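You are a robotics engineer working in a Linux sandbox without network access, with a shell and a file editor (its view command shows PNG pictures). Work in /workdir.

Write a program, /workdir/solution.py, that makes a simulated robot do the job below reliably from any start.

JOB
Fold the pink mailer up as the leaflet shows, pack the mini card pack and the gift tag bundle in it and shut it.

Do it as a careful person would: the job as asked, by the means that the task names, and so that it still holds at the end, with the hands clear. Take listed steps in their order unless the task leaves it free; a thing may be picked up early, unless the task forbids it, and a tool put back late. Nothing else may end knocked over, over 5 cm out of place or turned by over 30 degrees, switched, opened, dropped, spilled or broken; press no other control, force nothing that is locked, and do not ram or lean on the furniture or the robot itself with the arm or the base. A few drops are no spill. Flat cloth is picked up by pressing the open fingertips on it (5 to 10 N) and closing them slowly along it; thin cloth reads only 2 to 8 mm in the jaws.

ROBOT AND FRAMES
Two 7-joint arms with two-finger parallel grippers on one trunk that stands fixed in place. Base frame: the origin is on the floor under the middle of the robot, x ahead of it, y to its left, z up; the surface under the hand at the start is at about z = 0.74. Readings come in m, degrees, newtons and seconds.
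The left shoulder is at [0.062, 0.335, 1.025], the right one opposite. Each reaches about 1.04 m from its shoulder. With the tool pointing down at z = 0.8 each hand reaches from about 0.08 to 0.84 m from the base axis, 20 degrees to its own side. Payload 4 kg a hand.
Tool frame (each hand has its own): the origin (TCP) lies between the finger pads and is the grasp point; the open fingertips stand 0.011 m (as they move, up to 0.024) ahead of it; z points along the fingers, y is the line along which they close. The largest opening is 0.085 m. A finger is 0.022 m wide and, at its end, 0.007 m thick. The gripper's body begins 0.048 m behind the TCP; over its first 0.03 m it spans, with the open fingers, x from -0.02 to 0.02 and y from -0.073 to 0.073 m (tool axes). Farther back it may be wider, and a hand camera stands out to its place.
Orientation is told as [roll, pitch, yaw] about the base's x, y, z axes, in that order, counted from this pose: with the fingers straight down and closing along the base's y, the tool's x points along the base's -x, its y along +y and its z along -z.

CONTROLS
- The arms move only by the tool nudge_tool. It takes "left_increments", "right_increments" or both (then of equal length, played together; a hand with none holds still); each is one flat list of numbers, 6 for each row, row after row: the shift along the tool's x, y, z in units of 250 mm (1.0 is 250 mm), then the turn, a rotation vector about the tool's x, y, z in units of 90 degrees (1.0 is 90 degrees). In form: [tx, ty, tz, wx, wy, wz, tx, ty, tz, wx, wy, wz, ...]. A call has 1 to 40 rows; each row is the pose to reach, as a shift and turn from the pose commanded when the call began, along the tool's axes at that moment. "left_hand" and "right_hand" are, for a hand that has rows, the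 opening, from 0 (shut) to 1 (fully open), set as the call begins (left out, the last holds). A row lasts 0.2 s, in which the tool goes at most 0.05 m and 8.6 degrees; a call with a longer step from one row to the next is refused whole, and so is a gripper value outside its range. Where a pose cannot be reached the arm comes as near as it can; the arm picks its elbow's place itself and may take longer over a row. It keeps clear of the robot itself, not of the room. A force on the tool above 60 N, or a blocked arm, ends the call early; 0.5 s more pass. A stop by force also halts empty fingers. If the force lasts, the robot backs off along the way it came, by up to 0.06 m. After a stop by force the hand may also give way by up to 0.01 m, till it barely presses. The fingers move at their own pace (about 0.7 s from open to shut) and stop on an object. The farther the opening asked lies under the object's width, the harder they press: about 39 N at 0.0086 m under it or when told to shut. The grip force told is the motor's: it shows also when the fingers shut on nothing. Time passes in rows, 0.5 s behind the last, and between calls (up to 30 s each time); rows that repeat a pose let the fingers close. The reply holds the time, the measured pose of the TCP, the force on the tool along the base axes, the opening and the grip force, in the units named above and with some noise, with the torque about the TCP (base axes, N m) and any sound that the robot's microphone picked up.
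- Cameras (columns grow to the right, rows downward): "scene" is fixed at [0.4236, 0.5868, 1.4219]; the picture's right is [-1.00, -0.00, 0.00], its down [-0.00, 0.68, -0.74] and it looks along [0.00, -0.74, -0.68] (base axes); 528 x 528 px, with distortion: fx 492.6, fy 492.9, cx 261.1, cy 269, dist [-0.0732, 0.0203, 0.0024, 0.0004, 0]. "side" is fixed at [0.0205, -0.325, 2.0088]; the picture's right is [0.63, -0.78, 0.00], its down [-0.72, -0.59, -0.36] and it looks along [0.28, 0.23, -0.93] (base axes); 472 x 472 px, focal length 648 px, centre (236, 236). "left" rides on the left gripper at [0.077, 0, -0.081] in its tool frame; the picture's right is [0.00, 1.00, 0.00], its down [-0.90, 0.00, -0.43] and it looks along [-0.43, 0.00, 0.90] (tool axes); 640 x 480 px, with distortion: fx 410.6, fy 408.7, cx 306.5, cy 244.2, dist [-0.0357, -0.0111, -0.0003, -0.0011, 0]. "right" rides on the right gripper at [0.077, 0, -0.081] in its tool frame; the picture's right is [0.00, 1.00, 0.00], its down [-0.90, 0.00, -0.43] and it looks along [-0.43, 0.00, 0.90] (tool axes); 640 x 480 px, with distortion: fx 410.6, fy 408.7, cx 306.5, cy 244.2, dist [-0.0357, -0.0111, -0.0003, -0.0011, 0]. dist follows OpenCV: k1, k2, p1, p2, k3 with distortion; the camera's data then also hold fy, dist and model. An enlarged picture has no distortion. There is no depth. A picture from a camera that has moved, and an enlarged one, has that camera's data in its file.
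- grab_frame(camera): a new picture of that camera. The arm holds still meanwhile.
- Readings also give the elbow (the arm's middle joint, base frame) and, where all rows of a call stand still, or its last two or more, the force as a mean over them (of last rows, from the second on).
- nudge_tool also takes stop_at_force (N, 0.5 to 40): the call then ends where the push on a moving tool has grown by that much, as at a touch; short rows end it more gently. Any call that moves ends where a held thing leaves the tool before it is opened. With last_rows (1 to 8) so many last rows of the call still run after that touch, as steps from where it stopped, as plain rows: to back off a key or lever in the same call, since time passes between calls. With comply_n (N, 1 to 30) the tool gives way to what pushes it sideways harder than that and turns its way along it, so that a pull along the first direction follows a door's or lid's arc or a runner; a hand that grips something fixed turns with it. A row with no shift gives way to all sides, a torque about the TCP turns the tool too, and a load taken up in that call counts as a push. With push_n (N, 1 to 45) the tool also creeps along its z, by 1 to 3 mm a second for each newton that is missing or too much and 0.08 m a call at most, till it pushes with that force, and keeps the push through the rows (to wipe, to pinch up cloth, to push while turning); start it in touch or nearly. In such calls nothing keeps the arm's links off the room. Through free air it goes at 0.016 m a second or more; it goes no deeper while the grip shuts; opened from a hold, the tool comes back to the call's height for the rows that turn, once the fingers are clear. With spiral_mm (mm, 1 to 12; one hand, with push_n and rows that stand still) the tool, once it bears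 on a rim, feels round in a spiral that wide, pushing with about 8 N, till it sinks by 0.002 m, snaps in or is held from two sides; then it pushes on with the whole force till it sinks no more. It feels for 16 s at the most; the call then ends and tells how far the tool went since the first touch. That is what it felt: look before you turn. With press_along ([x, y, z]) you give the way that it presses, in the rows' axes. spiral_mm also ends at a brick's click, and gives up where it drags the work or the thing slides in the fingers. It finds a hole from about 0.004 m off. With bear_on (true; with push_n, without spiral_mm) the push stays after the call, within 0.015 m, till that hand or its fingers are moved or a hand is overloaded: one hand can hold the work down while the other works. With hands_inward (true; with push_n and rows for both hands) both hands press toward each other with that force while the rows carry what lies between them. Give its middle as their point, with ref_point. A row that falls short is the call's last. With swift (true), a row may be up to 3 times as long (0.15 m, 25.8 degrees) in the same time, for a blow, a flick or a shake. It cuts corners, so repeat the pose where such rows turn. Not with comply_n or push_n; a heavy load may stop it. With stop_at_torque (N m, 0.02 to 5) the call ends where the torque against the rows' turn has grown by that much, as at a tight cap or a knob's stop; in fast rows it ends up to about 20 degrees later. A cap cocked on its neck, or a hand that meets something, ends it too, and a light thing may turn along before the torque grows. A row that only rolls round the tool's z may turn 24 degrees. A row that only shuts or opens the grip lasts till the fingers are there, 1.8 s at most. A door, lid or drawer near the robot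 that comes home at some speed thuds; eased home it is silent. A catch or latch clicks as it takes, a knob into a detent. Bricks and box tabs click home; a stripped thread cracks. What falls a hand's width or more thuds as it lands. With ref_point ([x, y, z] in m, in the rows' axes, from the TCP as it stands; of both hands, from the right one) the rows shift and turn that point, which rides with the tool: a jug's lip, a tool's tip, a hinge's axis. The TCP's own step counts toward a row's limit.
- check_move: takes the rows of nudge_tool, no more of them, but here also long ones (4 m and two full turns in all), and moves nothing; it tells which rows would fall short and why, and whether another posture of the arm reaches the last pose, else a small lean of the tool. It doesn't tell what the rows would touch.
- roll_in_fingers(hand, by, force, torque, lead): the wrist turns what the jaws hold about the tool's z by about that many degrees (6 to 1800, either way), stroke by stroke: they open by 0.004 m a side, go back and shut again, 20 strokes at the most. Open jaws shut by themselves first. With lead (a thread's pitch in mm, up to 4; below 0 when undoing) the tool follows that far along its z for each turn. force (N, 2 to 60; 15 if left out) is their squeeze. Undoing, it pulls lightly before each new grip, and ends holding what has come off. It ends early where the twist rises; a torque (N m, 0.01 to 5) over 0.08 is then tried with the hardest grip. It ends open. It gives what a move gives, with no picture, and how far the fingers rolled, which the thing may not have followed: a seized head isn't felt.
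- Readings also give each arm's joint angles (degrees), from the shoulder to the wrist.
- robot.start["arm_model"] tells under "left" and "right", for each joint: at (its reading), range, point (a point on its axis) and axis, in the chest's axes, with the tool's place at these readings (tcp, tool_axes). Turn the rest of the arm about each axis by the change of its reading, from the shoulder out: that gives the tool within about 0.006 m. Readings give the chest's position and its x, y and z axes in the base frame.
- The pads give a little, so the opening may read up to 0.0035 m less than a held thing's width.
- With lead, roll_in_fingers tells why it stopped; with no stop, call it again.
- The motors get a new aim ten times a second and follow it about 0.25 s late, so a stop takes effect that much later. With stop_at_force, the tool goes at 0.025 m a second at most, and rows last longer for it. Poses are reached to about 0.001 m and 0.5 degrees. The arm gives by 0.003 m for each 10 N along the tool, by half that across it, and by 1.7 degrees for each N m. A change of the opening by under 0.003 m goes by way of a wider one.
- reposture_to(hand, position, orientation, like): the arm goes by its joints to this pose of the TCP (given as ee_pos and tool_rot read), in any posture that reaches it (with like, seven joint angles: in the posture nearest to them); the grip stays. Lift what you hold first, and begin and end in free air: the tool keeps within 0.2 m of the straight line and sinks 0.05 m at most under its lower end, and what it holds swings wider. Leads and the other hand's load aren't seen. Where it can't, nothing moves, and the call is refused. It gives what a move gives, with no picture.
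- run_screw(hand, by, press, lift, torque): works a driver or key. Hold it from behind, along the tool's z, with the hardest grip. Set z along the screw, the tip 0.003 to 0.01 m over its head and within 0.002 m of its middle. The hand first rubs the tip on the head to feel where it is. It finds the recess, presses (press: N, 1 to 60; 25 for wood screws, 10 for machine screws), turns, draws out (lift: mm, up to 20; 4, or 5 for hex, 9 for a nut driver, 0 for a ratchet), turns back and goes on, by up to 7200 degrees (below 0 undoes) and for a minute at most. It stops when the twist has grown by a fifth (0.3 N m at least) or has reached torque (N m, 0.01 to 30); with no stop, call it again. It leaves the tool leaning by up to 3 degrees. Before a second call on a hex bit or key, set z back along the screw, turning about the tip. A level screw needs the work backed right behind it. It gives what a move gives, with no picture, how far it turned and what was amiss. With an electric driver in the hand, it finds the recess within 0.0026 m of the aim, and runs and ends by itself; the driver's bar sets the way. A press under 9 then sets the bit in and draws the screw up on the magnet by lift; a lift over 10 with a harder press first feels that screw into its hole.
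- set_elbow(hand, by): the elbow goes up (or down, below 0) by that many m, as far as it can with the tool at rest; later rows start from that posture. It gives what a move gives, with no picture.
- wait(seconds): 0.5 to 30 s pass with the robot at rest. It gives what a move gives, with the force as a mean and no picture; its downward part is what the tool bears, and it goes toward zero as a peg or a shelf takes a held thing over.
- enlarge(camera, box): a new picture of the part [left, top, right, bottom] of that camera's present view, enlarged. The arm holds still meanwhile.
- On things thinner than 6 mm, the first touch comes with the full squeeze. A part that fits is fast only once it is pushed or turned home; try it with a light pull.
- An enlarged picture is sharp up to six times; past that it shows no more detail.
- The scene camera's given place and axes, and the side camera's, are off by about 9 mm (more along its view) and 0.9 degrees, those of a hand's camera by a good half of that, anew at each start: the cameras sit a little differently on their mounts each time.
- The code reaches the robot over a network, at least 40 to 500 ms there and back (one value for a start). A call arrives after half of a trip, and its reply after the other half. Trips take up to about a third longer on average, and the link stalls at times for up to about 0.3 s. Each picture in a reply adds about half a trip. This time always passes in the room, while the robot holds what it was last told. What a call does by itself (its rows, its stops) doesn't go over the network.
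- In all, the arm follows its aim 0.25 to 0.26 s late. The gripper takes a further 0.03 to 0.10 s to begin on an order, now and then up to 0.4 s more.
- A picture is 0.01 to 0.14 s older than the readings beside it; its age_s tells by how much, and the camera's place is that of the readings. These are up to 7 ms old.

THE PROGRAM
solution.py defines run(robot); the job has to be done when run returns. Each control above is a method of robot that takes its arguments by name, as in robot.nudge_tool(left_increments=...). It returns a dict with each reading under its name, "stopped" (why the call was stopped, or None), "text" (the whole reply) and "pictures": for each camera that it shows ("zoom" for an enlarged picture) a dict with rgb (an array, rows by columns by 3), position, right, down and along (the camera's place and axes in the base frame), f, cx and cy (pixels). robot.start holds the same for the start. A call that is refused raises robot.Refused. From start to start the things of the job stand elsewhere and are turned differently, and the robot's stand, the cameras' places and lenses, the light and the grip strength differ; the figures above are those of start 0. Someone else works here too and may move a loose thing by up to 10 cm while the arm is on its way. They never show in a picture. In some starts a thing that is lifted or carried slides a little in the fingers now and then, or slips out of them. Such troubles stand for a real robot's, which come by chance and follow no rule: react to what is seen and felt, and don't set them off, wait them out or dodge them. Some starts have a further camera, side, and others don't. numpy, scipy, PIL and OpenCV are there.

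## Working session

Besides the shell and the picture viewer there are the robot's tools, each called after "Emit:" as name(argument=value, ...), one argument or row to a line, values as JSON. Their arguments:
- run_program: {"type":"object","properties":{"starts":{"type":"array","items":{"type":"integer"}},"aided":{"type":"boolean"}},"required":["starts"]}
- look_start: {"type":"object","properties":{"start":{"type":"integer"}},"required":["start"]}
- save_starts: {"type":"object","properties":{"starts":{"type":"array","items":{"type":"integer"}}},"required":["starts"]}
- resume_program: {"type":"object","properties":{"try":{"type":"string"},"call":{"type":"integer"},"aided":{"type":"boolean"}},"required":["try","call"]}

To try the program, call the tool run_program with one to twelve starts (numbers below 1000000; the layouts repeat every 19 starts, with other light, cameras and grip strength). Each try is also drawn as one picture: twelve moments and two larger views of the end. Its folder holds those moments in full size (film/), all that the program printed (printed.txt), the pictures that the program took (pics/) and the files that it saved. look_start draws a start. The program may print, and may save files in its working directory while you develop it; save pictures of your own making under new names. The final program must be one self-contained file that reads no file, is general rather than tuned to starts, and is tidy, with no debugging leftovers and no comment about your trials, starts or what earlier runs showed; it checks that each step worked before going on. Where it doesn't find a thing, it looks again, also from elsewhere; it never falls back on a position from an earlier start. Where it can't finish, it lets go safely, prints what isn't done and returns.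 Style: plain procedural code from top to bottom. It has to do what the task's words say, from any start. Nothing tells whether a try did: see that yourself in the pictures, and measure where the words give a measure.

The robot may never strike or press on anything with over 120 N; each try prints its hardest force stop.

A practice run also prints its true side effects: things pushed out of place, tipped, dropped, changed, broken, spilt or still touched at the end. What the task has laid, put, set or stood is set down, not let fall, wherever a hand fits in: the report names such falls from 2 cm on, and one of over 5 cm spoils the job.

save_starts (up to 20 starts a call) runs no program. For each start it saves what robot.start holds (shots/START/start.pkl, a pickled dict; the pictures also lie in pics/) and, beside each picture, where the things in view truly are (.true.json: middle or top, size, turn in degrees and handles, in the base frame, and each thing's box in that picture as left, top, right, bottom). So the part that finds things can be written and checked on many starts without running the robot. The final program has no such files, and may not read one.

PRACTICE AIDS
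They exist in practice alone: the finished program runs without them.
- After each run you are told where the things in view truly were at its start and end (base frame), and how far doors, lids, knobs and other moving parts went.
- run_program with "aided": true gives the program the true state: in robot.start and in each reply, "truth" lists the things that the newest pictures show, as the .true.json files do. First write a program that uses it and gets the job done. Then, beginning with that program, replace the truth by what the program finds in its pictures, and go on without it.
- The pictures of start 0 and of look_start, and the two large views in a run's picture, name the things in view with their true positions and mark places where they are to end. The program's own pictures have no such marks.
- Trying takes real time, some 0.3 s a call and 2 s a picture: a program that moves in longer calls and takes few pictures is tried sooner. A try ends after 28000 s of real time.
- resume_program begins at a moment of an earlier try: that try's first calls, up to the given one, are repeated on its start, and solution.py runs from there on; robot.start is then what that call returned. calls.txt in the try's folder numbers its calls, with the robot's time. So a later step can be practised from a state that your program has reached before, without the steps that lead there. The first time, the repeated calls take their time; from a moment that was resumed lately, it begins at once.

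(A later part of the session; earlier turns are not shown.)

Emit:
run_program(
  starts=[329,330,312,313,314,315,316,317,318,319,320,321],
)

```text
start 329: the program ran to its end; ended at 642 s after 367 calls; force stops 0; side effects: none; picture: runs/093_start329/film.png
truly, at the start (base frame, m): pink mailer middle [0.567, 0.046, 0.741], turned 148.0 degrees; mini card pack middle [0.531, 0.316, 0.749], turned -36.0 degrees; pink mailer inside top [0.565, 0.042, 0.743], turned 148.0 degrees; gift tag bundle middle [0.65, -0.243, 0.749], turned -145.0 degrees; pink mailer right front ear middle [0.519, 0.173, 0.741], turned to -0.0 degrees (shut 90.0, open 0.0); pink mailer left lid wing middle [0.561, -0.147, 0.741], turned to 0.0 degrees (shut 90.0, open 0.0); pink mailer tuck flap middle [0.437, -0.16, 0.741], turned to -0.0 degrees (shut 90.0, open 0.0); pink mailer right wall top middle [0.44, 0.126, 0.741], turned to 0.0 degrees (shut 90.0, open 0.0); pink mailer right inner wall middle [0.413, 0.144, 0.741], turned to 0.0 degrees (shut 90.0, open 0.0); pink mailer lid middle [0.478, -0.094, 0.741], turned to -0.0 degrees (shut 90.0, open 0.0); pink mailer right outer wall middle [0.468, 0.109, 0.741], turned to -0.0 degrees (shut 90.0, open 0.0); pink mailer left back ear middle [0.615, -0.082, 0.741], turned to 0.0 degrees (shut 90.0, open 0.0); pink mailer front wall middle [0.612, 0.116, 0.741], turned to 0.0 degrees (shut 90.0, open 0.0); pink mailer back wall middle [0.522, -0.025, 0.741], turned to -0.0 degrees (shut 90.0, open 0.0); pink mailer right lid wing middle [0.395, -0.042, 0.741], turned to 0.0 degrees (shut 90.0, open 0.0); pink mailer right back ear middle [0.431, 0.034, 0.741], turned to 0.0 degrees (shut 90.0, open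 0.0)
truly, at the end (base frame, m): pink mailer middle [0.458, 0.008, 0.741], turned -88.0 degrees; mini card pack middle [0.456, 0.048, 0.752], turned -177.0 degrees; pink mailer inside top [0.462, 0.008, 0.743], turned -88.0 degrees; gift tag bundle middle [0.461, -0.028, 0.752], turned 4.0 degrees; pink mailer left wall top middle [0.455, 0.093, 0.8], turned to 92.6 degrees (shut 90.0, open 0.0); pink mailer right wall top middle [0.461, -0.077, 0.8], turned to 93.0 degrees (shut 90.0, open 0.0); pink mailer left outer wall middle [0.454, 0.097, 0.771], turned to 89.5 degrees (shut 90.0, open 0.0); pink mailer left lid wing middle [0.456, 0.084, 0.777], turned to 92.1 degrees (shut 90.0, open 0.0); pink mailer left front ear middle [0.423, 0.092, 0.771], turned to 89.4 degrees (shut 90.0, open 0.0); pink mailer left inner wall middle [0.455, 0.09, 0.771], turned to 86.7 degrees (shut 90.0, open 0.0); pink mailer left back ear middle [0.484, 0.094, 0.769], turned to 89.5 degrees (shut 90.0, open 0.0); pink mailer right front ear middle [0.43, -0.078, 0.771], turned to 89.4 degrees (shut 90.0, open 0.0); pink mailer right outer wall middle [0.462, -0.08, 0.771], turned to 89.5 degrees (shut 90.0, open 0.0); pink mailer right lid wing middle [0.462, -0.068, 0.777], turned to 90.8 degrees (shut 90.0, open 0.0); pink mailer right inner wall middle [0.461, -0.073, 0.771], turned to 86.3 degrees (shut 90.0, open 0.0); pink mailer right back ear middle [0.491, -0.076, 0.769], turned to 89.5 degrees (shut 90.0, open 0.0)
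truly, parts that move: pink mailer right front ear turns from 90 (shut) to 0 (open) degrees: -0 at the start, -51.1 to 171 on the way, 89.4 at the end; pink mailer left lid wing turns from 90 (shut) to 0 (open) degrees: 0 at the start, 0 to 161.7 on the way, 92.1 at the end; pink mailer tuck flap turns from 90 (shut) to 0 (open) degrees: -0 at the start, -0 to 105.6 on the way, 88.3 at the end; pink mailer right wall top turns from 90 (shut) to 0 (open) degrees: 0 at the start, 0 to 97.1 on the way, 93 at the end; pink mailer right inner wall turns from 90 (shut) to 0 (open) degrees: 0 at the start, 0 to 109.9 on the way, 86.3 at the end; pink mailer lid turns from 90 (shut) to 0 (open) degrees: -0 at the start, -6 to 91.3 on the way, 91.2 at the end; pink mailer right outer wall turns from 90 (shut) to 0 (open) degrees: -0 at the start, -0 to 90.4 on the way, 89.5 at the end; pink mailer left back ear turns from 90 (shut) to 0 (open) degrees: 0 at the start, -38.6 to 171.2 on the way, 89.5 at the end
The mailer is folded, packed and shut.

start 330: the program ran to its end; ended at 616 s after 356 calls; force stops 0; side effects: none; picture: runs/093_start330/film.png
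truly, at the start (base frame, m): pink mailer middle [0.454, -0.117, 0.741], turned 3.0 degrees; mini card pack middle [0.352, 0.236, 0.749], turned -10.0 degrees; pink mailer inside top [0.453, -0.113, 0.743], turned 3.0 degrees; gift tag bundle middle [0.465, -0.33, 0.749], turned 97.0 degrees; pink mailer lid middle [0.445, 0.048, 0.741], turned to -0.0 degrees (shut 90.0, open 0.0); pink mailer back wall middle [0.449, -0.033, 0.741], turned to -0.0 degrees (shut 90.0, open 0.0); pink mailer tuck flap middle [0.441, 0.126, 0.741], turned to -0.0 degrees (shut 90.0, open 0.0); pink mailer right lid wing middle [0.543, 0.054, 0.741], turned to 0.0 degrees (shut 90.0, open 0.0); pink mailer left lid wing middle [0.346, 0.044, 0.741], turned to 0.0 degrees (shut 90.0, open 0.0); pink mailer right back ear middle [0.558, -0.029, 0.741], turned to 0.0 degrees (shut 90.0, open 0.0); pink mailer left back ear middle [0.341, -0.041, 0.741], turned to 0.0 degrees (shut 90.0, open 0.0); pink mailer front wall middle [0.458, -0.2, 0.741], turned to 0.0 degrees (shut 90.0, open 0.0); pink mailer right outer wall middle [0.571, -0.111, 0.741], turned to -0.0 degrees (shut 90.0, open 0.0); pink mailer left outer wall middle [0.336, -0.123, 0.741], turned to -0.0 degrees (shut 90.0, open 0.0); pink mailer right wall top middle [0.604, -0.109, 0.741], turned to 0.0 degrees (shut 90.0, open 0.0); pink mailer right front ear middle [0.566, -0.193, 0.741], turned to -0.0 degrees (shut 90.0, open 0.0)
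truly, at the end (base frame, m): pink mailer middle [0.475, -0.005, 0.741], turned -89.0 degrees; mini card pack middle [0.478, 0.033, 0.752], turned -180.0 degrees; pink mailer inside top [0.479, -0.005, 0.743], turned -89.0 degrees; gift tag bundle middle [0.474, -0.041, 0.752], turned -178.0 degrees; pink mailer right wall top middle [0.477, -0.09, 0.8], turned to 93.0 degrees (shut 90.0, open 0.0); pink mailer left wall top middle [0.473, 0.08, 0.8], turned to 91.0 degrees (shut 90.0, open 0.0); pink mailer right front ear middle [0.445, -0.091, 0.771], turned to 89.4 degrees (shut 90.0, open 0.0); pink mailer right outer wall middle [0.477, -0.094, 0.771], turned to 89.5 degrees (shut 90.0, open 0.0); pink mailer right lid wing middle [0.477, -0.081, 0.777], turned to 92.8 degrees (shut 90.0, open 0.0); pink mailer right inner wall middle [0.477, -0.086, 0.771], turned to 86.3 degrees (shut 90.0, open 0.0); pink mailer left front ear middle [0.442, 0.079, 0.771], turned to 89.4 degrees (shut 90.0, open 0.0); pink mailer left outer wall middle [0.473, 0.083, 0.771], turned to 89.5 degrees (shut 90.0, open 0.0); pink mailer left lid wing middle [0.474, 0.071, 0.777], turned to 92.7 degrees (shut 90.0, open 0.0); pink mailer left inner wall middle [0.473, 0.076, 0.771], turned to 88.3 degrees (shut 90.0, open 0.0); pink mailer right back ear middle [0.507, -0.09, 0.769], turned to 89.5 degrees (shut 90.0, open 0.0); pink mailer left back ear middle [0.503, 0.081, 0.769], turned to 89.5 degrees (shut 90.0, open 0.0)
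truly, parts that move: pink mailer lid turns from 90 (shut) to 0 (open) degrees: -0 at the start, -6.1 to 91.3 on the way, 91.2 at the end; pink mailer back wall turns from 90 (shut) to 0 (open) degrees: -0 at the start, -0.1 to 150 on the way, 91.3 at the end; pink mailer tuck flap turns from 90 (shut) to 0 (open) degrees: -0 at the start, -0 to 106.7 on the way, 88.3 at the end; pink mailer right lid wing turns from 90 (shut) to 0 (open) degrees: 0 at the start, 0 to 163.7 on the way, 92.8 at the end; pink mailer left lid wing turns from 90 (shut) to 0 (open) degrees: 0 at the start, 0 to 163.2 on the way, 92.7 at the end; pink mailer right back ear turns from 90 (shut) to 0 (open) degrees: 0 at the start, -34.9 to 171.6 on the way, 89.5 at the end; pink mailer left back ear turns from 90 (shut) to 0 (open) degrees: 0 at the start, -34.9 to 169 on the way, 89.5 at the end; pink mailer front wall turns from 90 (shut) to 0 (open) degrees: 0 at the start, 0 to 150.8 on the way, 87 at the end
The mailer is folded, packed and shut.

start 312: the program ran to its end; ended at 754 s after 362 calls; force stops 0; side effects: none; picture: runs/093_start312/film.png
truly, at the start (base frame, m): pink mailer middle [0.487, 0.004, 0.741], turned 133.0 degrees; mini card pack middle [0.381, 0.27, 0.749], turned 111.0 degrees; pink mailer inside top [0.484, 0.001, 0.743], turned 133.0 degrees; gift tag bundle middle [0.418, -0.365, 0.749], turned -138.0 degrees; pink mailer right front ear middle [0.474, 0.14, 0.741], turned to -0.0 degrees (shut 90.0, open 0.0); pink mailer front wall middle [0.548, 0.06, 0.741], turned to 0.0 degrees (shut 90.0, open 0.0); pink mailer right outer wall middle [0.407, 0.091, 0.741], turned to -0.0 degrees (shut 90.0, open 0.0); pink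 mailer right wall top middle [0.385, 0.115, 0.741], turned to 0.0 degrees (shut 90.0, open 0.0); pink mailer right inner wall middle [0.363, 0.139, 0.741], turned to 0.0 degrees (shut 90.0, open 0.0); pink mailer right back ear middle [0.353, 0.028, 0.741], turned to 0.0 degrees (shut 90.0, open 0.0); pink mailer left front ear middle [0.621, -0.02, 0.741], turned to -0.0 degrees (shut 90.0, open 0.0); pink mailer left lid wing middle [0.432, -0.181, 0.741], turned to 0.0 degrees (shut 90.0, open 0.0); pink mailer back wall middle [0.426, -0.053, 0.741], turned to -0.0 degrees (shut 90.0, open 0.0); pink mailer left back ear middle [0.5, -0.131, 0.741], turned to 0.0 degrees (shut 90.0, open 0.0); pink mailer left outer wall middle [0.567, -0.083, 0.741], turned to -0.0 degrees (shut 90.0, open 0.0); pink mailer left inner wall middle [0.611, -0.131, 0.741], turned to 0.0 degrees (shut 90.0, open 0.0)
truly, at the end (base frame, m): pink mailer middle [0.465, -0.002, 0.741], turned -88.0 degrees; mini card pack middle [0.469, 0.033, 0.752], turned 3.0 degrees; pink mailer inside top [0.469, -0.002, 0.743], turned -88.0 degrees; gift tag bundle middle [0.468, -0.039, 0.752], turned 2.0 degrees; pink mailer right wall top middle [0.469, -0.087, 0.8], turned to 92.9 degrees (shut 90.0, open 0.0); pink mailer left wall top middle [0.462, 0.083, 0.8], turned to 92.5 degrees (shut 90.0, open 0.0); pink mailer right front ear middle [0.437, -0.089, 0.771], turned to 89.4 degrees (shut 90.0, open 0.0); pink mailer right outer wall middle [0.469, -0.091, 0.771], turned to 89.5 degrees (shut 90.0, open 0.0); pink mailer right lid wing middle [0.469, -0.078, 0.777], turned to 93.1 degrees (shut 90.0, open 0.0); pink mailer left outer wall middle [0.462, 0.086, 0.771], turned to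 89.5 degrees (shut 90.0, open 0.0); pink mailer left front ear middle [0.43, 0.081, 0.771], turned to 89.4 degrees (shut 90.0, open 0.0); pink mailer left lid wing middle [0.463, 0.074, 0.777], turned to 91.9 degrees (shut 90.0, open 0.0); pink mailer right inner wall middle [0.469, -0.084, 0.771], turned to 86.4 degrees (shut 90.0, open 0.0); pink mailer left inner wall middle [0.462, 0.079, 0.771], turned to 86.8 degrees (shut 90.0, open 0.0); pink mailer left back ear middle [0.491, 0.084, 0.769], turned to 89.5 degrees (shut 90.0, open 0.0); pink mailer right back ear middle [0.498, -0.086, 0.769], turned to 89.5 degrees (shut 90.0, open 0.0)
truly, parts that move: pink mailer right front ear turns from 90 (shut) to 0 (open) degrees: -0 at the start, -52 to 172 on the way, 89.4 at the end; pink mailer front wall turns from 90 (shut) to 0 (open) degrees: 0 at the start, 0 to 152.9 on the way, 87 at the end; pink mailer right outer wall turns from 90 (shut) to 0 (open) degrees: -0 at the start, -0 to 90.4 on the way, 89.5 at the end; pink mailer right wall top turns from 90 (shut) to 0 (open) degrees: 0 at the start, -0.1 to 96 on the way, 92.9 at the end; pink mailer right inner wall turns from 90 (shut) to 0 (open) degrees: 0 at the start, 0 to 109.9 on the way, 86.4 at the end; pink mailer right back ear turns from 90 (shut) to 0 (open) degrees: 0 at the start, -38.7 to 172 on the way, 89.5 at the end; pink mailer left front ear turns from 90 (shut) to 0 (open) degrees: -0 at the start, -52 to 172 on the way, 89.4 at the end; pink mailer left lid wing turns from 90 (shut) to 0 (open) degrees: 0 at the start, -0.2 to 160.1 on the way, 91.9 at the end
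The mailer is folded, packed and shut.

start 313: the program ran to its end; ended at 784 s after 342 calls; force stops 0; side effects: none; picture: runs/093_start313/film.png
truly, at the start (base frame, m): pink mailer middle [0.461, 0.029, 0.741], turned 13.0 degrees; mini card pack middle [0.355, 0.383, 0.749], turned 106.0 degrees; pink mailer inside top [0.46, 0.033, 0.743], turned 13.0 degrees; gift tag bundle middle [0.387, -0.393, 0.749], turned 55.0 degrees; pink mailer right lid wing middle [0.521, 0.213, 0.741], turned to 0.0 degrees (shut 90.0, open 0.0); pink mailer tuck flap middle [0.408, 0.267, 0.741], turned to -0.0 degrees (shut 90.0, open 0.0); pink mailer lid middle [0.425, 0.191, 0.741], turned to -0.0 degrees (shut 90.0, open 0.0); pink mailer front wall middle [0.479, -0.052, 0.741], turned to 0.0 degrees (shut 90.0, open 0.0); pink mailer right back ear middle [0.549, 0.133, 0.741], turned to 0.0 degrees (shut 90.0, open 0.0); pink mailer back wall middle [0.442, 0.111, 0.741], turned to -0.0 degrees (shut 90.0, open 0.0); pink mailer left front ear middle [0.372, -0.074, 0.741], turned to -0.0 degrees (shut 90.0, open 0.0); pink mailer left lid wing middle [0.328, 0.17, 0.741], turned to 0.0 degrees (shut 90.0, open 0.0); pink mailer right front ear middle [0.584, -0.027, 0.741], turned to -0.0 degrees (shut 90.0, open 0.0); pink mailer left back ear middle [0.337, 0.086, 0.741], turned to 0.0 degrees (shut 90.0, open 0.0); pink mailer right outer wall middle [0.576, 0.055, 0.741], turned to -0.0 degrees (shut 90.0, open 0.0); pink mailer right wall top middle [0.608, 0.062, 0.741], turned to 0.0 degrees (shut 90.0, open 0.0)
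truly, at the end (base frame, m): pink mailer middle [0.471, -0.004, 0.741], turned -90.0 degrees; mini card pack middle [0.473, 0.033, 0.752], turned -1.0 degrees; pink mailer inside top [0.475, -0.004, 0.743], turned -90.0 degrees; gift tag bundle middle [0.471, -0.039, 0.752], turned 179.0 degrees; pink mailer right wall top middle [0.471, -0.089, 0.8], turned to 93.3 degrees (shut 90.0, open 0.0); pink mailer left wall top middle [0.471, 0.082, 0.8], turned to 92.6 degrees (shut 90.0, open 0.0); pink mailer right front ear middle [0.439, -0.089, 0.771], turned to 89.6 degrees (shut 90.0, open 0.0); pink mailer right outer wall middle [0.471, -0.092, 0.771], turned to 89.6 degrees (shut 90.0, open 0.0); pink mailer right lid wing middle [0.471, -0.081, 0.777], turned to 88.7 degrees (shut 90.0, open 0.0); pink mailer left front ear middle [0.439, 0.082, 0.771], turned to 89.4 degrees (shut 90.0, open 0.0); pink mailer right inner wall middle [0.471, -0.085, 0.771], turned to 86.2 degrees (shut 90.0, open 0.0); pink mailer left outer wall middle [0.471, 0.085, 0.771], turned to 89.5 degrees (shut 90.0, open 0.0); pink mailer left lid wing middle [0.471, 0.07, 0.777], turned to 98.4 degrees (shut 90.0, open 0.0); pink mailer left inner wall middle [0.471, 0.078, 0.771], turned to 86.7 degrees (shut 90.0, open 0.0); pink mailer right back ear middle [0.5, -0.089, 0.769], turned to 89.5 degrees (shut 90.0, open 0.0); pink mailer left back ear middle [0.5, 0.082, 0.769], turned to 89.5 degrees (shut 90.0, open 0.0)
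truly, parts that move: pink mailer right lid wing turns from 90 (shut) to 0 (open) degrees: 0 at the start, 0 to 153.2 on the way, 88.7 at the end; pink mailer tuck flap turns from 90 (shut) to 0 (open) degrees: -0 at the start, -0 to 109.3 on the way, 88.3 at the end; pink mailer lid turns from 90 (shut) to 0 (open) degrees: -0 at the start, -6.7 to 91.3 on the way, 91.2 at the end; pink mailer front wall turns from 90 (shut) to 0 (open) degrees: 0 at the start, -0.2 to 152.9 on the way, 86.8 at the end; pink mailer right back ear turns from 90 (shut) to 0 (open) degrees: 0 at the start, -35.4 to 172 on the way, 89.5 at the end; pink mailer back wall turns from 90 (shut) to 0 (open) degrees: -0 at the start, -0.1 to 150.2 on the way, 91.3 at the end; pink mailer left front ear turns from 90 (shut) to 0 (open) degrees: -0 at the start, -51.9 to 168.6 on the way, 89.4 at the end; pink mailer left lid wing turns from 90 (shut) to 0 (open) degrees: 0 at the start, 0 to 169.6 on the way, 98.4 at the end
The mailer is folded, packed and shut.

start 314: the program ran to its end; ended at 668 s after 339 calls; force stops 0; side effects: none; picture: runs/093_start314/film.png
truly, at the start (base frame, m): pink mailer middle [0.324, 0.105, 0.741], turned -96.0 degrees; mini card pack middle [0.433, 0.405, 0.749], turned -173.0 degrees; pink mailer inside top [0.328, 0.105, 0.743], turned -96.0 degrees; gift tag bundle middle [0.411, -0.187, 0.749], turned 10.0 degrees; pink mailer right lid wing middle [0.479, -0.01, 0.741], turned to 0.0 degrees (shut 90.0, open 0.0); pink mailer right back ear middle [0.394, -0.011, 0.741], turned to 0.0 degrees (shut 90.0, open 0.0); pink mailer tuck flap middle [0.566, 0.08, 0.741], turned to -0.0 degrees (shut 90.0, open 0.0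); pink mailer lid middle [0.488, 0.088, 0.741], turned to -0.0 degrees (shut 90.0, open 0.0); pink mailer left lid wing middle [0.499, 0.186, 0.741], turned to 0.0 degrees (shut 90.0, open 0.0); pink mailer left back ear middle [0.417, 0.205, 0.741], turned to 0.0 degrees (shut 90.0, open 0.0); pink mailer left inner wall middle [0.342, 0.287, 0.741], turned to 0.0 degrees (shut 90.0, open 0.0); pink mailer right inner wall middle [0.305, -0.077, 0.741], turned to 0.0 degrees (shut 90.0, open 0.0); pink mailer right wall top middle [0.308, -0.045, 0.741], turned to 0.0 degrees (shut 90.0, open 0.0); pink mailer back wall middle [0.407, 0.096, 0.741], turned to -0.0 degrees (shut 90.0, open 0.0); pink mailer left wall top middle [0.339, 0.255, 0.741], turned to 0.0 degrees (shut 90.0, open 0.0); pink mailer right outer wall middle [0.312, -0.012, 0.741], turned to -0.0 degrees (shut 90.0, open 0.0)
truly, at the end (base frame, m): pink mailer middle [0.465, -0.004, 0.741], turned -88.0 degrees; mini card pack middle [0.467, 0.03, 0.752], turned 3.0 degrees; pink mailer inside top [0.469, -0.004, 0.743], turned -88.0 degrees; gift tag bundle middle [0.468, -0.045, 0.752], turned -178.0 degrees; pink mailer right wall top middle [0.468, -0.089, 0.8], turned to 92.9 degrees (shut 90.0, open 0.0); pink mailer left wall top middle [0.463, 0.082, 0.8], turned to 92.5 degrees (shut 90.0, open 0.0); pink mailer right front ear middle [0.436, -0.09, 0.771], turned to 89.4 degrees (shut 90.0, open 0.0); pink mailer right outer wall middle [0.468, -0.092, 0.771], turned to 89.5 degrees (shut 90.0, open 0.0); pink mailer right lid wing middle [0.468, -0.08, 0.777], turned to 90.7 degrees (shut 90.0, open 0.0); pink mailer right inner wall middle [0.468, -0.085, 0.771], turned to 86.4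 degrees (shut 90.0, open 0.0); pink mailer left outer wall middle [0.463, 0.085, 0.771], turned to 89.5 degrees (shut 90.0, open 0.0); pink mailer left front ear middle [0.431, 0.08, 0.771], turned to 89.4 degrees (shut 90.0, open 0.0); pink mailer left lid wing middle [0.464, 0.073, 0.777], turned to 91.5 degrees (shut 90.0, open 0.0); pink mailer left inner wall middle [0.463, 0.078, 0.771], turned to 86.8 degrees (shut 90.0, open 0.0); pink mailer right back ear middle [0.498, -0.088, 0.769], turned to 89.5 degrees (shut 90.0, open 0.0); pink mailer left back ear middle [0.492, 0.082, 0.769], turned to 89.5 degrees (shut 90.0, open 0.0)
truly, parts that move: pink mailer right lid wing turns from 90 (shut) to 0 (open) degrees: 0 at the start, 0 to 158.3 on the way, 90.7 at the end; pink mailer right back ear turns from 90 (shut) to 0 (open) degrees: 0 at the start, -32.4 to 171.5 on the way, 89.5 at the end; pink mailer tuck flap turns from 90 (shut) to 0 (open) degrees: -0 at the start, -0 to 103.4 on the way, 88.3 at the end; pink mailer lid turns from 90 (shut) to 0 (open) degrees: -0 at the start, -6 to 91.3 on the way, 91.2 at the end; pink mailer left lid wing turns from 90 (shut) to 0 (open) degrees: 0 at the start, 0 to 159.9 on the way, 91.5 at the end; pink mailer left back ear turns from 90 (shut) to 0 (open) degrees: 0 at the start, -32.4 to 169.7 on the way, 89.5 at the end; pink mailer left inner wall turns from 90 (shut) to 0 (open) degrees: 0 at the start, 0 to 109.1 on the way, 86.8 at the end; pink mailer right inner wall turns from 90 (shut) to 0 (open) degrees: 0 at the start, 0 to 110.1 on the way, 86.4 at the end
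The mailer is folded, packed and shut.

start 315: the program ran to its end; ended at 737 s after 346 calls; force stops 0; side effects: none; picture: runs/093_start315/film.png
truly, at the start (base frame, m): pink mailer middle [0.505, 0.097, 0.741], turned 149.0 degrees; mini card pack middle [0.395, 0.356, 0.749], turned 141.0 degrees; pink mailer inside top [0.503, 0.094, 0.743], turned 149.0 degrees; gift tag bundle middle [0.436, -0.348, 0.749], turned -179.0 degrees; pink mailer front wall middle [0.548, 0.169, 0.741], turned to 0.0 degrees (shut 90.0, open 0.0); pink mailer right front ear middle [0.454, 0.224, 0.741], turned to -0.0 degrees (shut 90.0, open 0.0); pink mailer left lid wing middle [0.505, -0.096, 0.741], turned to 0.0 degrees (shut 90.0, open 0.0); pink mailer left front ear middle [0.641, 0.112, 0.741], turned to -0.0 degrees (shut 90.0, open 0.0); pink mailer right outer wall middle [0.404, 0.158, 0.741], turned to -0.0 degrees (shut 90.0, open 0.0); pink mailer tuck flap middle [0.38, -0.112, 0.741], turned to -0.0 degrees (shut 90.0, open 0.0); pink mailer right wall top middle [0.376, 0.175, 0.741], turned to 0.0 degrees (shut 90.0, open 0.0); pink mailer lid middle [0.42, -0.045, 0.741], turned to -0.0 degrees (shut 90.0, open 0.0); pink mailer left back ear middle [0.556, -0.029, 0.741], turned to 0.0 degrees (shut 90.0, open 0.0); pink mailer right inner wall middle [0.348, 0.191, 0.741], turned to 0.0 degrees (shut 90.0, open 0.0); pink mailer left outer wall middle [0.607, 0.037, 0.741], turned to -0.0 degrees (shut 90.0, open 0.0); pink mailer back wall middle [0.462, 0.026, 0.741], turned to -0.0 degrees (shut 90.0, open 0.0)
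truly, at the end (base frame, m): pink mailer middle [0.456, 0.011, 0.741], turned -87.0 degrees; mini card pack middle [0.456, 0.047, 0.752], turned 2.0 degrees; pink mailer inside top [0.46, 0.011, 0.743], turned -87.0 degrees; gift tag bundle middle [0.462, -0.027, 0.752], turned 1.0 degrees; pink mailer left wall top middle [0.452, 0.096, 0.801], turned to 90.4 degrees (shut 90.0, open 0.0); pink mailer right wall top middle [0.46, -0.075, 0.8], turned to 92.9 degrees (shut 90.0, open 0.0); pink mailer left outer wall middle [0.452, 0.099, 0.771], turned to 89.5 degrees (shut 90.0, open 0.0); pink mailer left lid wing middle [0.453, 0.086, 0.777], turned to 93.3 degrees (shut 90.0, open 0.0); pink mailer left front ear middle [0.421, 0.094, 0.771], turned to 89.4 degrees (shut 90.0, open 0.0); pink mailer left inner wall middle [0.452, 0.092, 0.771], turned to 88.9 degrees (shut 90.0, open 0.0); pink mailer left back ear middle [0.482, 0.097, 0.769], turned to 89.5 degrees (shut 90.0, open 0.0); pink mailer right front ear middle [0.428, -0.076, 0.771], turned to 89.5 degrees (shut 90.0, open 0.0); pink mailer right outer wall middle [0.46, -0.078, 0.771], turned to 89.5 degrees (shut 90.0, open 0.0); pink mailer right lid wing middle [0.46, -0.066, 0.777], turned to 90.2 degrees (shut 90.0, open 0.0); pink mailer right inner wall middle [0.46, -0.071, 0.771], turned to 86.4 degrees (shut 90.0, open 0.0); pink mailer right back ear middle [0.49, -0.073, 0.769], turned to 89.5 degrees (shut 90.0, open 0.0)
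truly, parts that move: pink mailer front wall turns from 90 (shut) to 0 (open) degrees: 0 at the start, 0 to 154.1 on the way, 87.2 at the end; pink mailer right front ear turns from 90 (shut) to 0 (open) degrees: -0 at the start, -56.1 to 172 on the way, 89.5 at the end; pink mailer left lid wing turns from 90 (shut) to 0 (open) degrees: 0 at the start, 0 to 162.2 on the way, 93.3 at the end; pink mailer left front ear turns from 90 (shut) to 0 (open) degrees: -0 at the start, -56.1 to 169.5 on the way, 89.4 at the end; pink mailer right outer wall turns from 90 (shut) to 0 (open) degrees: -0 at the start, -0 to 90.4 on the way, 89.5 at the end; pink mailer tuck flap turns from 90 (shut) to 0 (open) degrees: -0 at the start, -0 to 105.7 on the way, 88.3 at the end; pink mailer right wall top turns from 90 (shut) to 0 (open) degrees: 0 at the start, 0 to 97 on the way, 92.9 at the end; pink mailer lid turns from 90 (shut) to 0 (open) degrees: -0 at the start, -6.1 to 91.3 on the way, 91.2 at the end
The mailer is folded, packed and shut.

start 316: the program ran to its end; ended at 601 s after 353 calls; force stops 0; side effects: none; picture: runs/093_start316/film.png
truly, at the start (base frame, m): pink mailer middle [0.477, 0.078, 0.741], turned -144.0 degrees; mini card pack middle [0.353, 0.305, 0.749], turned 1.0 degrees; pink mailer inside top [0.48, 0.075, 0.743], turned -144.0 degrees; gift tag bundle middle [0.347, -0.356, 0.749], turned -63.0 degrees; pink mailer left front ear middle [0.516, 0.209, 0.741], turned to -0.0 degrees (shut 90.0, open 0.0); pink mailer right lid wing middle [0.497, -0.114, 0.741], turned to 0.0 degrees (shut 90.0, open 0.0); pink mailer right back ear middle [0.439, -0.053, 0.741], turned to 0.0 degrees (shut 90.0, open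 0.0); pink mailer left outer wall middle [0.572, 0.148, 0.741], turned to -0.0 degrees (shut 90.0, open 0.0); pink mailer front wall middle [0.428, 0.145, 0.741], turned to 0.0 degrees (shut 90.0, open 0.0); pink mailer left wall top middle [0.599, 0.168, 0.741], turned to 0.0 degrees (shut 90.0, open 0.0); pink mailer left inner wall middle [0.625, 0.187, 0.741], turned to 0.0 degrees (shut 90.0, open 0.0); pink mailer right outer wall middle [0.382, 0.008, 0.741], turned to -0.0 degrees (shut 90.0, open 0.0); pink mailer right wall top middle [0.356, -0.012, 0.741], turned to 0.0 degrees (shut 90.0, open 0.0); pink mailer lid middle [0.576, -0.055, 0.741], turned to -0.0 degrees (shut 90.0, open 0.0); pink mailer right inner wall middle [0.33, -0.031, 0.741], turned to 0.0 degrees (shut 90.0, open 0.0); pink mailer back wall middle [0.527, 0.011, 0.741], turned to -0.0 degrees (shut 90.0, open 0.0)
truly, at the end (base frame, m): pink mailer middle [0.465, -0.004, 0.741], turned -88.0 degrees; mini card pack middle [0.468, 0.031, 0.752], turned -180.0 degrees; pink mailer inside top [0.469, -0.004, 0.743], turned -88.0 degrees; gift tag bundle middle [0.467, -0.042, 0.752], turned 2.0 degrees; pink mailer right wall top middle [0.467, -0.089, 0.8], turned to 93.0 degrees (shut 90.0, open 0.0); pink mailer left wall top middle [0.462, 0.081, 0.8], turned to 92.5 degrees (shut 90.0, open 0.0); pink mailer right front ear middle [0.435, -0.09, 0.771], turned to 89.4 degrees (shut 90.0, open 0.0); pink mailer right outer wall middle [0.467, -0.092, 0.771], turned to 89.5 degrees (shut 90.0, open 0.0); pink mailer right lid wing middle [0.468, -0.08, 0.777], turned to 92.1 degrees (shut 90.0, open 0.0); pink mailer right inner wall middle [0.467, -0.085, 0.771], turned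 to 86.3 degrees (shut 90.0, open 0.0); pink mailer left outer wall middle [0.462, 0.085, 0.771], turned to 89.5 degrees (shut 90.0, open 0.0); pink mailer left front ear middle [0.43, 0.08, 0.771], turned to 89.4 degrees (shut 90.0, open 0.0); pink mailer left lid wing middle [0.463, 0.072, 0.777], turned to 93.0 degrees (shut 90.0, open 0.0); pink mailer left inner wall middle [0.462, 0.078, 0.771], turned to 86.8 degrees (shut 90.0, open 0.0); pink mailer right back ear middle [0.497, -0.088, 0.769], turned to 89.5 degrees (shut 90.0, open 0.0); pink mailer left back ear middle [0.492, 0.082, 0.769], turned to 89.5 degrees (shut 90.0, open 0.0)
truly, parts that move: pink mailer left front ear turns from 90 (shut) to 0 (open) degrees: -0 at the start, -51 to 172 on the way, 89.4 at the end; pink mailer right lid wing turns from 90 (shut) to 0 (open) degrees: 0 at the start, 0 to 161.6 on the way, 92.1 at the end; pink mailer right back ear turns from 90 (shut) to 0 (open) degrees: 0 at the start, -36.2 to 172 on the way, 89.5 at the end; pink mailer left outer wall turns from 90 (shut) to 0 (open) degrees: -0 at the start, -0.1 to 90.5 on the way, 89.5 at the end; pink mailer front wall turns from 90 (shut) to 0 (open) degrees: 0 at the start, 0 to 152.7 on the way, 86.7 at the end; pink mailer left wall top turns from 90 (shut) to 0 (open) degrees: 0 at the start, -0.9 to 94.5 on the way, 92.5 at the end; pink mailer left inner wall turns from 90 (shut) to 0 (open) degrees: 0 at the start, 0 to 109.4 on the way, 86.8 at the end; pink mailer right outer wall turns from 90 (shut) to 0 (open) degrees: -0 at the start, -0 to 90.4 on the way, 89.5 at the end
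The mailer is folded, packed and shut.

start 317: the program ran to its end; ended at 653 s after 353 calls; force stops 0; side effects: none; picture: runs/093_start317/film.png
truly, at the start (base frame, m): pink mailer middle [0.479, 0.088, 0.741], turned 159.0 degrees; mini card pack middle [0.445, 0.397, 0.749], turned 89.0 degrees; pink mailer inside top [0.478, 0.084, 0.743], turned 159.0 degrees; gift tag bundle middle [0.32, -0.332, 0.749], turned 44.0 degrees; pink mailer right front ear middle [0.406, 0.203, 0.741], turned to -0.0 degrees (shut 90.0, open 0.0); pink mailer front wall middle [0.508, 0.166, 0.741], turned to 0.0 degrees (shut 90.0, open 0.0); pink mailer lid middle [0.421, -0.067, 0.741], turned to -0.0 degrees (shut 90.0, open 0.0); pink mailer right outer wall middle [0.369, 0.129, 0.741], turned to -0.0 degrees (shut 90.0, open 0.0); pink mailer left lid wing middle [0.514, -0.102, 0.741], turned to 0.0 degrees (shut 90.0, open 0.0); pink mailer right wall top middle [0.338, 0.141, 0.741], turned to 0.0 degrees (shut 90.0, open 0.0); pink mailer tuck flap middle [0.394, -0.14, 0.741], turned to -0.0 degrees (shut 90.0, open 0.0); pink mailer right inner wall middle [0.308, 0.152, 0.741], turned to 0.0 degrees (shut 90.0, open 0.0); pink mailer back wall middle [0.45, 0.009, 0.741], turned to -0.0 degrees (shut 90.0, open 0.0); pink mailer left back ear middle [0.552, -0.027, 0.741], turned to 0.0 degrees (shut 90.0, open 0.0); pink mailer left front ear middle [0.61, 0.127, 0.741], turned to -0.0 degrees (shut 90.0, open 0.0); pink mailer right lid wing middle [0.329, -0.033, 0.741], turned to 0.0 degrees (shut 90.0, open 0.0)
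truly, at the end (base frame, m): pink mailer middle [0.465, -0.001, 0.741], turned -88.0 degrees; mini card pack middle [0.463, 0.033, 0.752], turned 3.0 degrees; pink mailer inside top [0.469, -0.001, 0.743], turned -88.0 degrees; gift tag bundle middle [0.469, -0.042, 0.752], turned -178.0 degrees; pink mailer right wall top middle [0.468, -0.086, 0.8], turned to 93.1 degrees (shut 90.0, open 0.0); pink mailer left wall top middle [0.462, 0.084, 0.8], turned to 92.5 degrees (shut 90.0, open 0.0); pink mailer right front ear middle [0.436, -0.087, 0.771], turned to 89.4 degrees (shut 90.0, open 0.0); pink mailer right outer wall middle [0.468, -0.09, 0.771], turned to 89.5 degrees (shut 90.0, open 0.0); pink mailer left outer wall middle [0.462, 0.087, 0.771], turned to 89.5 degrees (shut 90.0, open 0.0); pink mailer left front ear middle [0.43, 0.083, 0.771], turned to 89.4 degrees (shut 90.0, open 0.0); pink mailer right lid wing middle [0.468, -0.077, 0.777], turned to 91.6 degrees (shut 90.0, open 0.0); pink mailer left lid wing middle [0.463, 0.075, 0.777], turned to 91.2 degrees (shut 90.0, open 0.0); pink mailer right inner wall middle [0.468, -0.082, 0.771], turned to 86.2 degrees (shut 90.0, open 0.0); pink mailer left inner wall middle [0.462, 0.08, 0.771], turned to 86.8 degrees (shut 90.0, open 0.0); pink mailer left back ear middle [0.492, 0.085, 0.769], turned to 89.5 degrees (shut 90.0, open 0.0); pink mailer right back ear middle [0.497, -0.085, 0.769], turned to 89.5 degrees (shut 90.0, open 0.0)
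truly, parts that move: pink mailer right front ear turns from 90 (shut) to 0 (open) degrees: -0 at the start, -49.1 to 172 on the way, 89.4 at the end; pink mailer front wall turns from 90 (shut) to 0 (open) degrees: 0 at the start, 0 to 152.1 on the way, 86.9 at the end; pink mailer lid turns from 90 (shut) to 0 (open) degrees: -0 at the start, -6.1 to 91.3 on the way, 91.2 at the end; pink mailer right outer wall turns from 90 (shut) to 0 (open) degrees: -0 at the start, -0.1 to 90.4 on the way, 89.5 at the end; pink mailer left lid wing turns from 90 (shut) to 0 (open) degrees: 0 at the start, 0 to 159.7 on the way, 91.2 at the end; pink mailer right wall top turns from 90 (shut) to 0 (open) degrees: 0 at the start, -0.1 to 95.5 on the way, 93.1 at the end; pink mailer tuck flap turns from 90 (shut) to 0 (open) degrees: -0 at the start, -0 to 108.1 on the way, 88.3 at the end; pink mailer right inner wall turns from 90 (shut) to 0 (open) degrees: 0 at the start, 0 to 109.3 on the way, 86.2 at the end
The mailer is folded, packed and shut.

start 318: the program ran to its end; ended at 99 s after 58 calls; force stops 0; side effects: none; picture: runs/093_start318/film.png
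truly, at the start (base frame, m): pink mailer middle [0.376, 0.062, 0.741], turned -47.0 degrees; mini card pack middle [0.318, 0.267, 0.749], turned -64.0 degrees; pink mailer inside top [0.379, 0.064, 0.743], turned -47.0 degrees; gift tag bundle middle [0.291, -0.229, 0.749], turned -22.0 degrees; pink mailer left lid wing middle [0.429, 0.247, 0.741], turned to 0.0 degrees (shut 90.0, open 0.0); pink mailer right inner wall middle [0.502, -0.071, 0.741], turned to 0.0 degrees (shut 90.0, open 0.0); pink mailer tuck flap middle [0.553, 0.229, 0.741], turned to -0.0 degrees (shut 90.0, open 0.0); pink mailer lid middle [0.496, 0.175, 0.741], turned to -0.0 degrees (shut 90.0, open 0.0); pink mailer right wall top middle [0.48, -0.048, 0.741], turned to 0.0 degrees (shut 90.0, open 0.0); pink mailer left back ear middle [0.361, 0.197, 0.741], turned to 0.0 degrees (shut 90.0, open 0.0); pink mailer right front ear middle [0.391, -0.074, 0.741], turned to -0.0 degrees (shut 90.0, open 0.0); pink mailer right outer wall middle [0.457, -0.024, 0.741], turned to -0.0 degrees (shut 90.0, open 0.0); pink mailer back wall middle [0.437, 0.119, 0.741], turned to -0.0 degrees (shut 90.0, open 0.0); mailer leaflet middle [0.763, -0.067, 0.873], turned -94.0 degrees; pink mailer right lid wing middle [0.564, 0.104, 0.741], turned to 0.0 degrees (shut 90.0, open 0.0); pink mailer right back ear middle [0.51, 0.039, 0.741], turned to 0.0 degrees (shut 90.0, open 0.0)
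truly, at the end (base frame, m): pink mailer middle [0.376, 0.062, 0.741], turned -47.0 degrees; mini card pack middle [0.313, 0.395, 0.749], turned -64.0 degrees; pink mailer inside top [0.379, 0.064, 0.743], turned -47.0 degrees; gift tag bundle middle [0.257, -0.31, 0.749], turned -21.0 degrees; pink mailer left lid wing middle [0.429, 0.247, 0.741], turned to 0.0 degrees (shut 90.0, open 0.0); pink mailer left back ear middle [0.361, 0.197, 0.741], turned to 0.0 degrees (shut 90.0, open 0.0); pink mailer lid middle [0.496, 0.175, 0.741], turned to -0.0 degrees (shut 90.0, open 0.0); pink mailer back wall middle [0.437, 0.119, 0.741], turned to -0.0 degrees (shut 90.0, open 0.0); pink mailer tuck flap middle [0.553, 0.229, 0.741], turned to -0.0 degrees (shut 90.0, open 0.0); pink mailer left outer wall middle [0.295, 0.147, 0.741], turned to -0.0 degrees (shut 90.0, open 0.0); pink mailer right front ear middle [0.391, -0.074, 0.741], turned to -0.0 degrees (shut 90.0, open 0.0); pink mailer left wall top middle [0.272, 0.171, 0.741], turned to 0.0 degrees (shut 90.0, open 0.0); pink mailer right inner wall middle [0.502, -0.071, 0.741], turned to 0.0 degrees (shut 90.0, open 0.0); pink mailer left inner wall middle [0.25, 0.194, 0.741], turned to 0.0 degrees (shut 90.0, open 0.0); pink mailer right lid wing middle [0.564, 0.104, 0.741], turned to 0.0 degrees (shut 90.0, open 0.0); pink mailer right wall top middle [0.48, -0.048, 0.741], turned to 0.0 degrees (shut 90.0, open 0.0)
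truly, parts that move: pink mailer left lid wing turns from 90 (shut) to 0 (open) degrees: 0 at the start, 0 to 0 on the way, 0 at the end; pink mailer right inner wall turns from 90 (shut) to 0 (open) degrees: 0 at the start, 0 to 0 on the way, 0 at the end; pink mailer tuck flap turns from 90 (shut) to 0 (open) degrees: -0 at the start, -0 to -0 on the way, -0 at the end; pink mailer lid turns from 90 (shut) to 0 (open) degrees: -0 at the start, -0 to -0 on the way, -0 at the end; pink mailer right wall top turns from 90 (shut) to 0 (open) degrees: 0 at the start, 0 to 0 on the way, 0 at the end; pink mailer left back ear turns from 90 (shut) to 0 (open) degrees: 0 at the start, 0 to 0 on the way, 0 at the end; pink mailer right front ear turns from 90 (shut) to 0 (open) degrees: -0 at the start, -0 to -0 on the way, -0 at the end; pink mailer right outer wall turns from 90 (shut) to 0 (open) degrees: -0 at the start, -0 to -0 on the way, -0 at the end
Stopped: the gift tag bundle could not be picked up. Not done: lay the mailer out, fold the back wall, fold the front wall, fold the ears in, fold the side walls, pack the items, shut the lid.

start 319: the program ran to its end; ended at 634 s after 351 calls; force stops 0; side effects: none; picture: runs/093_start319/film.png
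truly, at the start (base frame, m): pink mailer middle [0.472, 0.024, 0.741], turned -123.0 degrees; mini card pack middle [0.534, 0.474, 0.749], turned -36.0 degrees; pink mailer inside top [0.475, 0.022, 0.743], turned -123.0 degrees; gift tag bundle middle [0.512, -0.295, 0.749], turned -110.0 degrees; pink mailer left front ear middle [0.461, 0.16, 0.741], turned to -0.0 degrees (shut 90.0, open 0.0); pink mailer left inner wall middle [0.57, 0.179, 0.741], turned to 0.0 degrees (shut 90.0, open 0.0); pink mailer left wall top middle [0.553, 0.151, 0.741], turned to 0.0 degrees (shut 90.0, open 0.0); pink mailer left outer wall middle [0.535, 0.124, 0.741], turned to -0.0 degrees (shut 90.0, open 0.0); pink mailer right back ear middle [0.482, -0.112, 0.741], turned to 0.0 degrees (shut 90.0, open 0.0); pink mailer right wall top middle [0.391, -0.103, 0.741], turned to 0.0 degrees (shut 90.0, open 0.0); pink mailer right outer wall middle [0.408, -0.075, 0.741], turned to -0.0 degrees (shut 90.0, open 0.0); pink mailer right inner wall middle [0.373, -0.13, 0.741], turned to 0.0 degrees (shut 90.0, open 0.0); pink mailer front wall middle [0.402, 0.069, 0.741], turned to 0.0 degrees (shut 90.0, open 0.0); pink mailer right lid wing middle [0.559, -0.148, 0.741], turned to 0.0 degrees (shut 90.0, open 0.0); pink mailer left back ear middle [0.599, 0.072, 0.741], turned to 0.0 degrees (shut 90.0, open 0.0); pink mailer right front ear middle [0.344, -0.023, 0.741], turned to -0.0 degrees (shut 90.0, open 0.0)
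truly, at the end (base frame, m): pink mailer middle [0.472, -0.002, 0.741], turned -89.0 degrees; mini card pack middle [0.469, 0.034, 0.752], turned -178.0 degrees; pink mailer inside top [0.476, -0.002, 0.743], turned -89.0 degrees; gift tag bundle middle [0.475, -0.042, 0.752], turned 1.0 degrees; pink mailer right wall top middle [0.474, -0.087, 0.8], turned to 92.8 degrees (shut 90.0, open 0.0); pink mailer left wall top middle [0.471, 0.083, 0.801], turned to 90.4 degrees (shut 90.0, open 0.0); pink mailer right front ear middle [0.442, -0.088, 0.771], turned to 89.4 degrees (shut 90.0, open 0.0); pink mailer right outer wall middle [0.474, -0.091, 0.771], turned to 89.5 degrees (shut 90.0, open 0.0); pink mailer right lid wing middle [0.475, -0.078, 0.777], turned to 93.0 degrees (shut 90.0, open 0.0); pink mailer left front ear middle [0.439, 0.082, 0.771], turned to 89.4 degrees (shut 90.0, open 0.0); pink mailer left outer wall middle [0.47, 0.086, 0.771], turned to 89.5 degrees (shut 90.0, open 0.0); pink mailer left lid wing middle [0.471, 0.074, 0.777], turned to 91.3 degrees (shut 90.0, open 0.0); pink mailer right inner wall middle [0.474, -0.084, 0.771], turned to 86.5 degrees (shut 90.0, open 0.0); pink mailer left inner wall middle [0.471, 0.079, 0.771], turned to 88.9 degrees (shut 90.0, open 0.0); pink mailer right back ear middle [0.504, -0.087, 0.769], turned to 89.5 degrees (shut 90.0, open 0.0); pink mailer left back ear middle [0.5, 0.083, 0.769], turned to 89.5 degrees (shut 90.0, open 0.0)
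truly, parts that move: pink mailer left front ear turns from 90 (shut) to 0 (open) degrees: -0 at the start, -50.5 to 172 on the way, 89.4 at the end; pink mailer left inner wall turns from 90 (shut) to 0 (open) degrees: 0 at the start, 0 to 108.2 on the way, 88.9 at the end; pink mailer left wall top turns from 90 (shut) to 0 (open) degrees: 0 at the start, -0.8 to 94.3 on the way, 90.4 at the end; pink mailer left outer wall turns from 90 (shut) to 0 (open) degrees: -0 at the start, -0.1 to 90.4 on the way, 89.5 at the end; pink mailer right back ear turns from 90 (shut) to 0 (open) degrees: 0 at the start, -37.4 to 172 on the way, 89.5 at the end; pink mailer right wall top turns from 90 (shut) to 0 (open) degrees: 0 at the start, -0.2 to 94.4 on the way, 92.8 at the end; pink mailer right outer wall turns from 90 (shut) to 0 (open) degrees: -0 at the start, -0 to 90.4 on the way, 89.5 at the end; pink mailer right inner wall turns from 90 (shut) to 0 (open) degrees: 0 at the start, 0 to 109.1 on the way, 86.5 at the end
The mailer is folded, packed and shut.

start 320: the program ran to its end; ended at 726 s after 352 calls; force stops 0; side effects: none; picture: runs/093_start320/film.png
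truly, at the start (base frame, m): pink mailer middle [0.369, 0.012, 0.741], turned -112.0 degrees; mini card pack middle [0.339, 0.274, 0.749], turned 179.0 degrees; pink mailer inside top [0.373, 0.01, 0.743], turned -112.0 degrees; gift tag bundle middle [0.44, -0.302, 0.749], turned 82.0 degrees; pink mailer left inner wall middle [0.439, 0.181, 0.741], turned to 0.0 degrees (shut 90.0, open 0.0); pink mailer left wall top middle [0.427, 0.151, 0.741], turned to 0.0 degrees (shut 90.0, open 0.0); pink mailer right lid wing middle [0.485, -0.143, 0.741], turned to 0.0 degrees (shut 90.0, open 0.0); pink mailer left outer wall middle [0.414, 0.121, 0.741], turned to -0.0 degrees (shut 90.0, open 0.0); pink mailer left back ear middle [0.487, 0.081, 0.741], turned to 0.0 degrees (shut 90.0, open 0.0); pink mailer right back ear middle [0.404, -0.12, 0.741], turned to 0.0 degrees (shut 90.0, open 0.0); pink mailer left front ear middle [0.335, 0.143, 0.741], turned to -0.0 degrees (shut 90.0, open 0.0); pink mailer tuck flap middle [0.594, -0.081, 0.741], turned to -0.0 degrees (shut 90.0, open 0.0); pink mailer lid middle [0.522, -0.051, 0.741], turned to -0.0 degrees (shut 90.0, open 0.0); mailer leaflet middle [0.741, -0.112, 0.873], turned -91.0 degrees; pink mailer left lid wing middle [0.56, 0.039, 0.741], turned to 0.0 degrees (shut 90.0, open 0.0); pink mailer back wall middle [0.447, -0.02, 0.741], turned to -0.0 degrees (shut 90.0, open 0.0)
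truly, at the end (base frame, m): pink mailer middle [0.47, -0.002, 0.741], turned -88.0 degrees; mini card pack middle [0.469, 0.036, 0.752], turned 1.0 degrees; pink mailer inside top [0.474, -0.002, 0.743], turned -88.0 degrees; gift tag bundle middle [0.472, -0.036, 0.752], turned -179.0 degrees; pink mailer right wall top middle [0.473, -0.087, 0.8], turned to 93.1 degrees (shut 90.0, open 0.0); pink mailer left wall top middle [0.468, 0.084, 0.8], turned to 91.9 degrees (shut 90.0, open 0.0); pink mailer right front ear middle [0.441, -0.088, 0.771], turned to 89.6 degrees (shut 90.0, open 0.0); pink mailer right outer wall middle [0.473, -0.09, 0.771], turned to 89.5 degrees (shut 90.0, open 0.0); pink mailer left outer wall middle [0.468, 0.087, 0.771], turned to 89.5 degrees (shut 90.0, open 0.0); pink mailer left front ear middle [0.436, 0.083, 0.771], turned to 89.4 degrees (shut 90.0, open 0.0); pink mailer right lid wing middle [0.473, -0.076, 0.777], turned to 95.7 degrees (shut 90.0, open 0.0); pink mailer left lid wing middle [0.469, 0.074, 0.777], turned to 94.1 degrees (shut 90.0, open 0.0); pink mailer right inner wall middle [0.473, -0.083, 0.771], turned to 86.2 degrees (shut 90.0, open 0.0); pink mailer left inner wall middle [0.468, 0.08, 0.771], turned to 87.4 degrees (shut 90.0, open 0.0); pink mailer left back ear middle [0.498, 0.084, 0.769], turned to 89.5 degrees (shut 90.0, open 0.0); pink mailer right back ear middle [0.502, -0.086, 0.769], turned to 89.5 degrees (shut 90.0, open 0.0)
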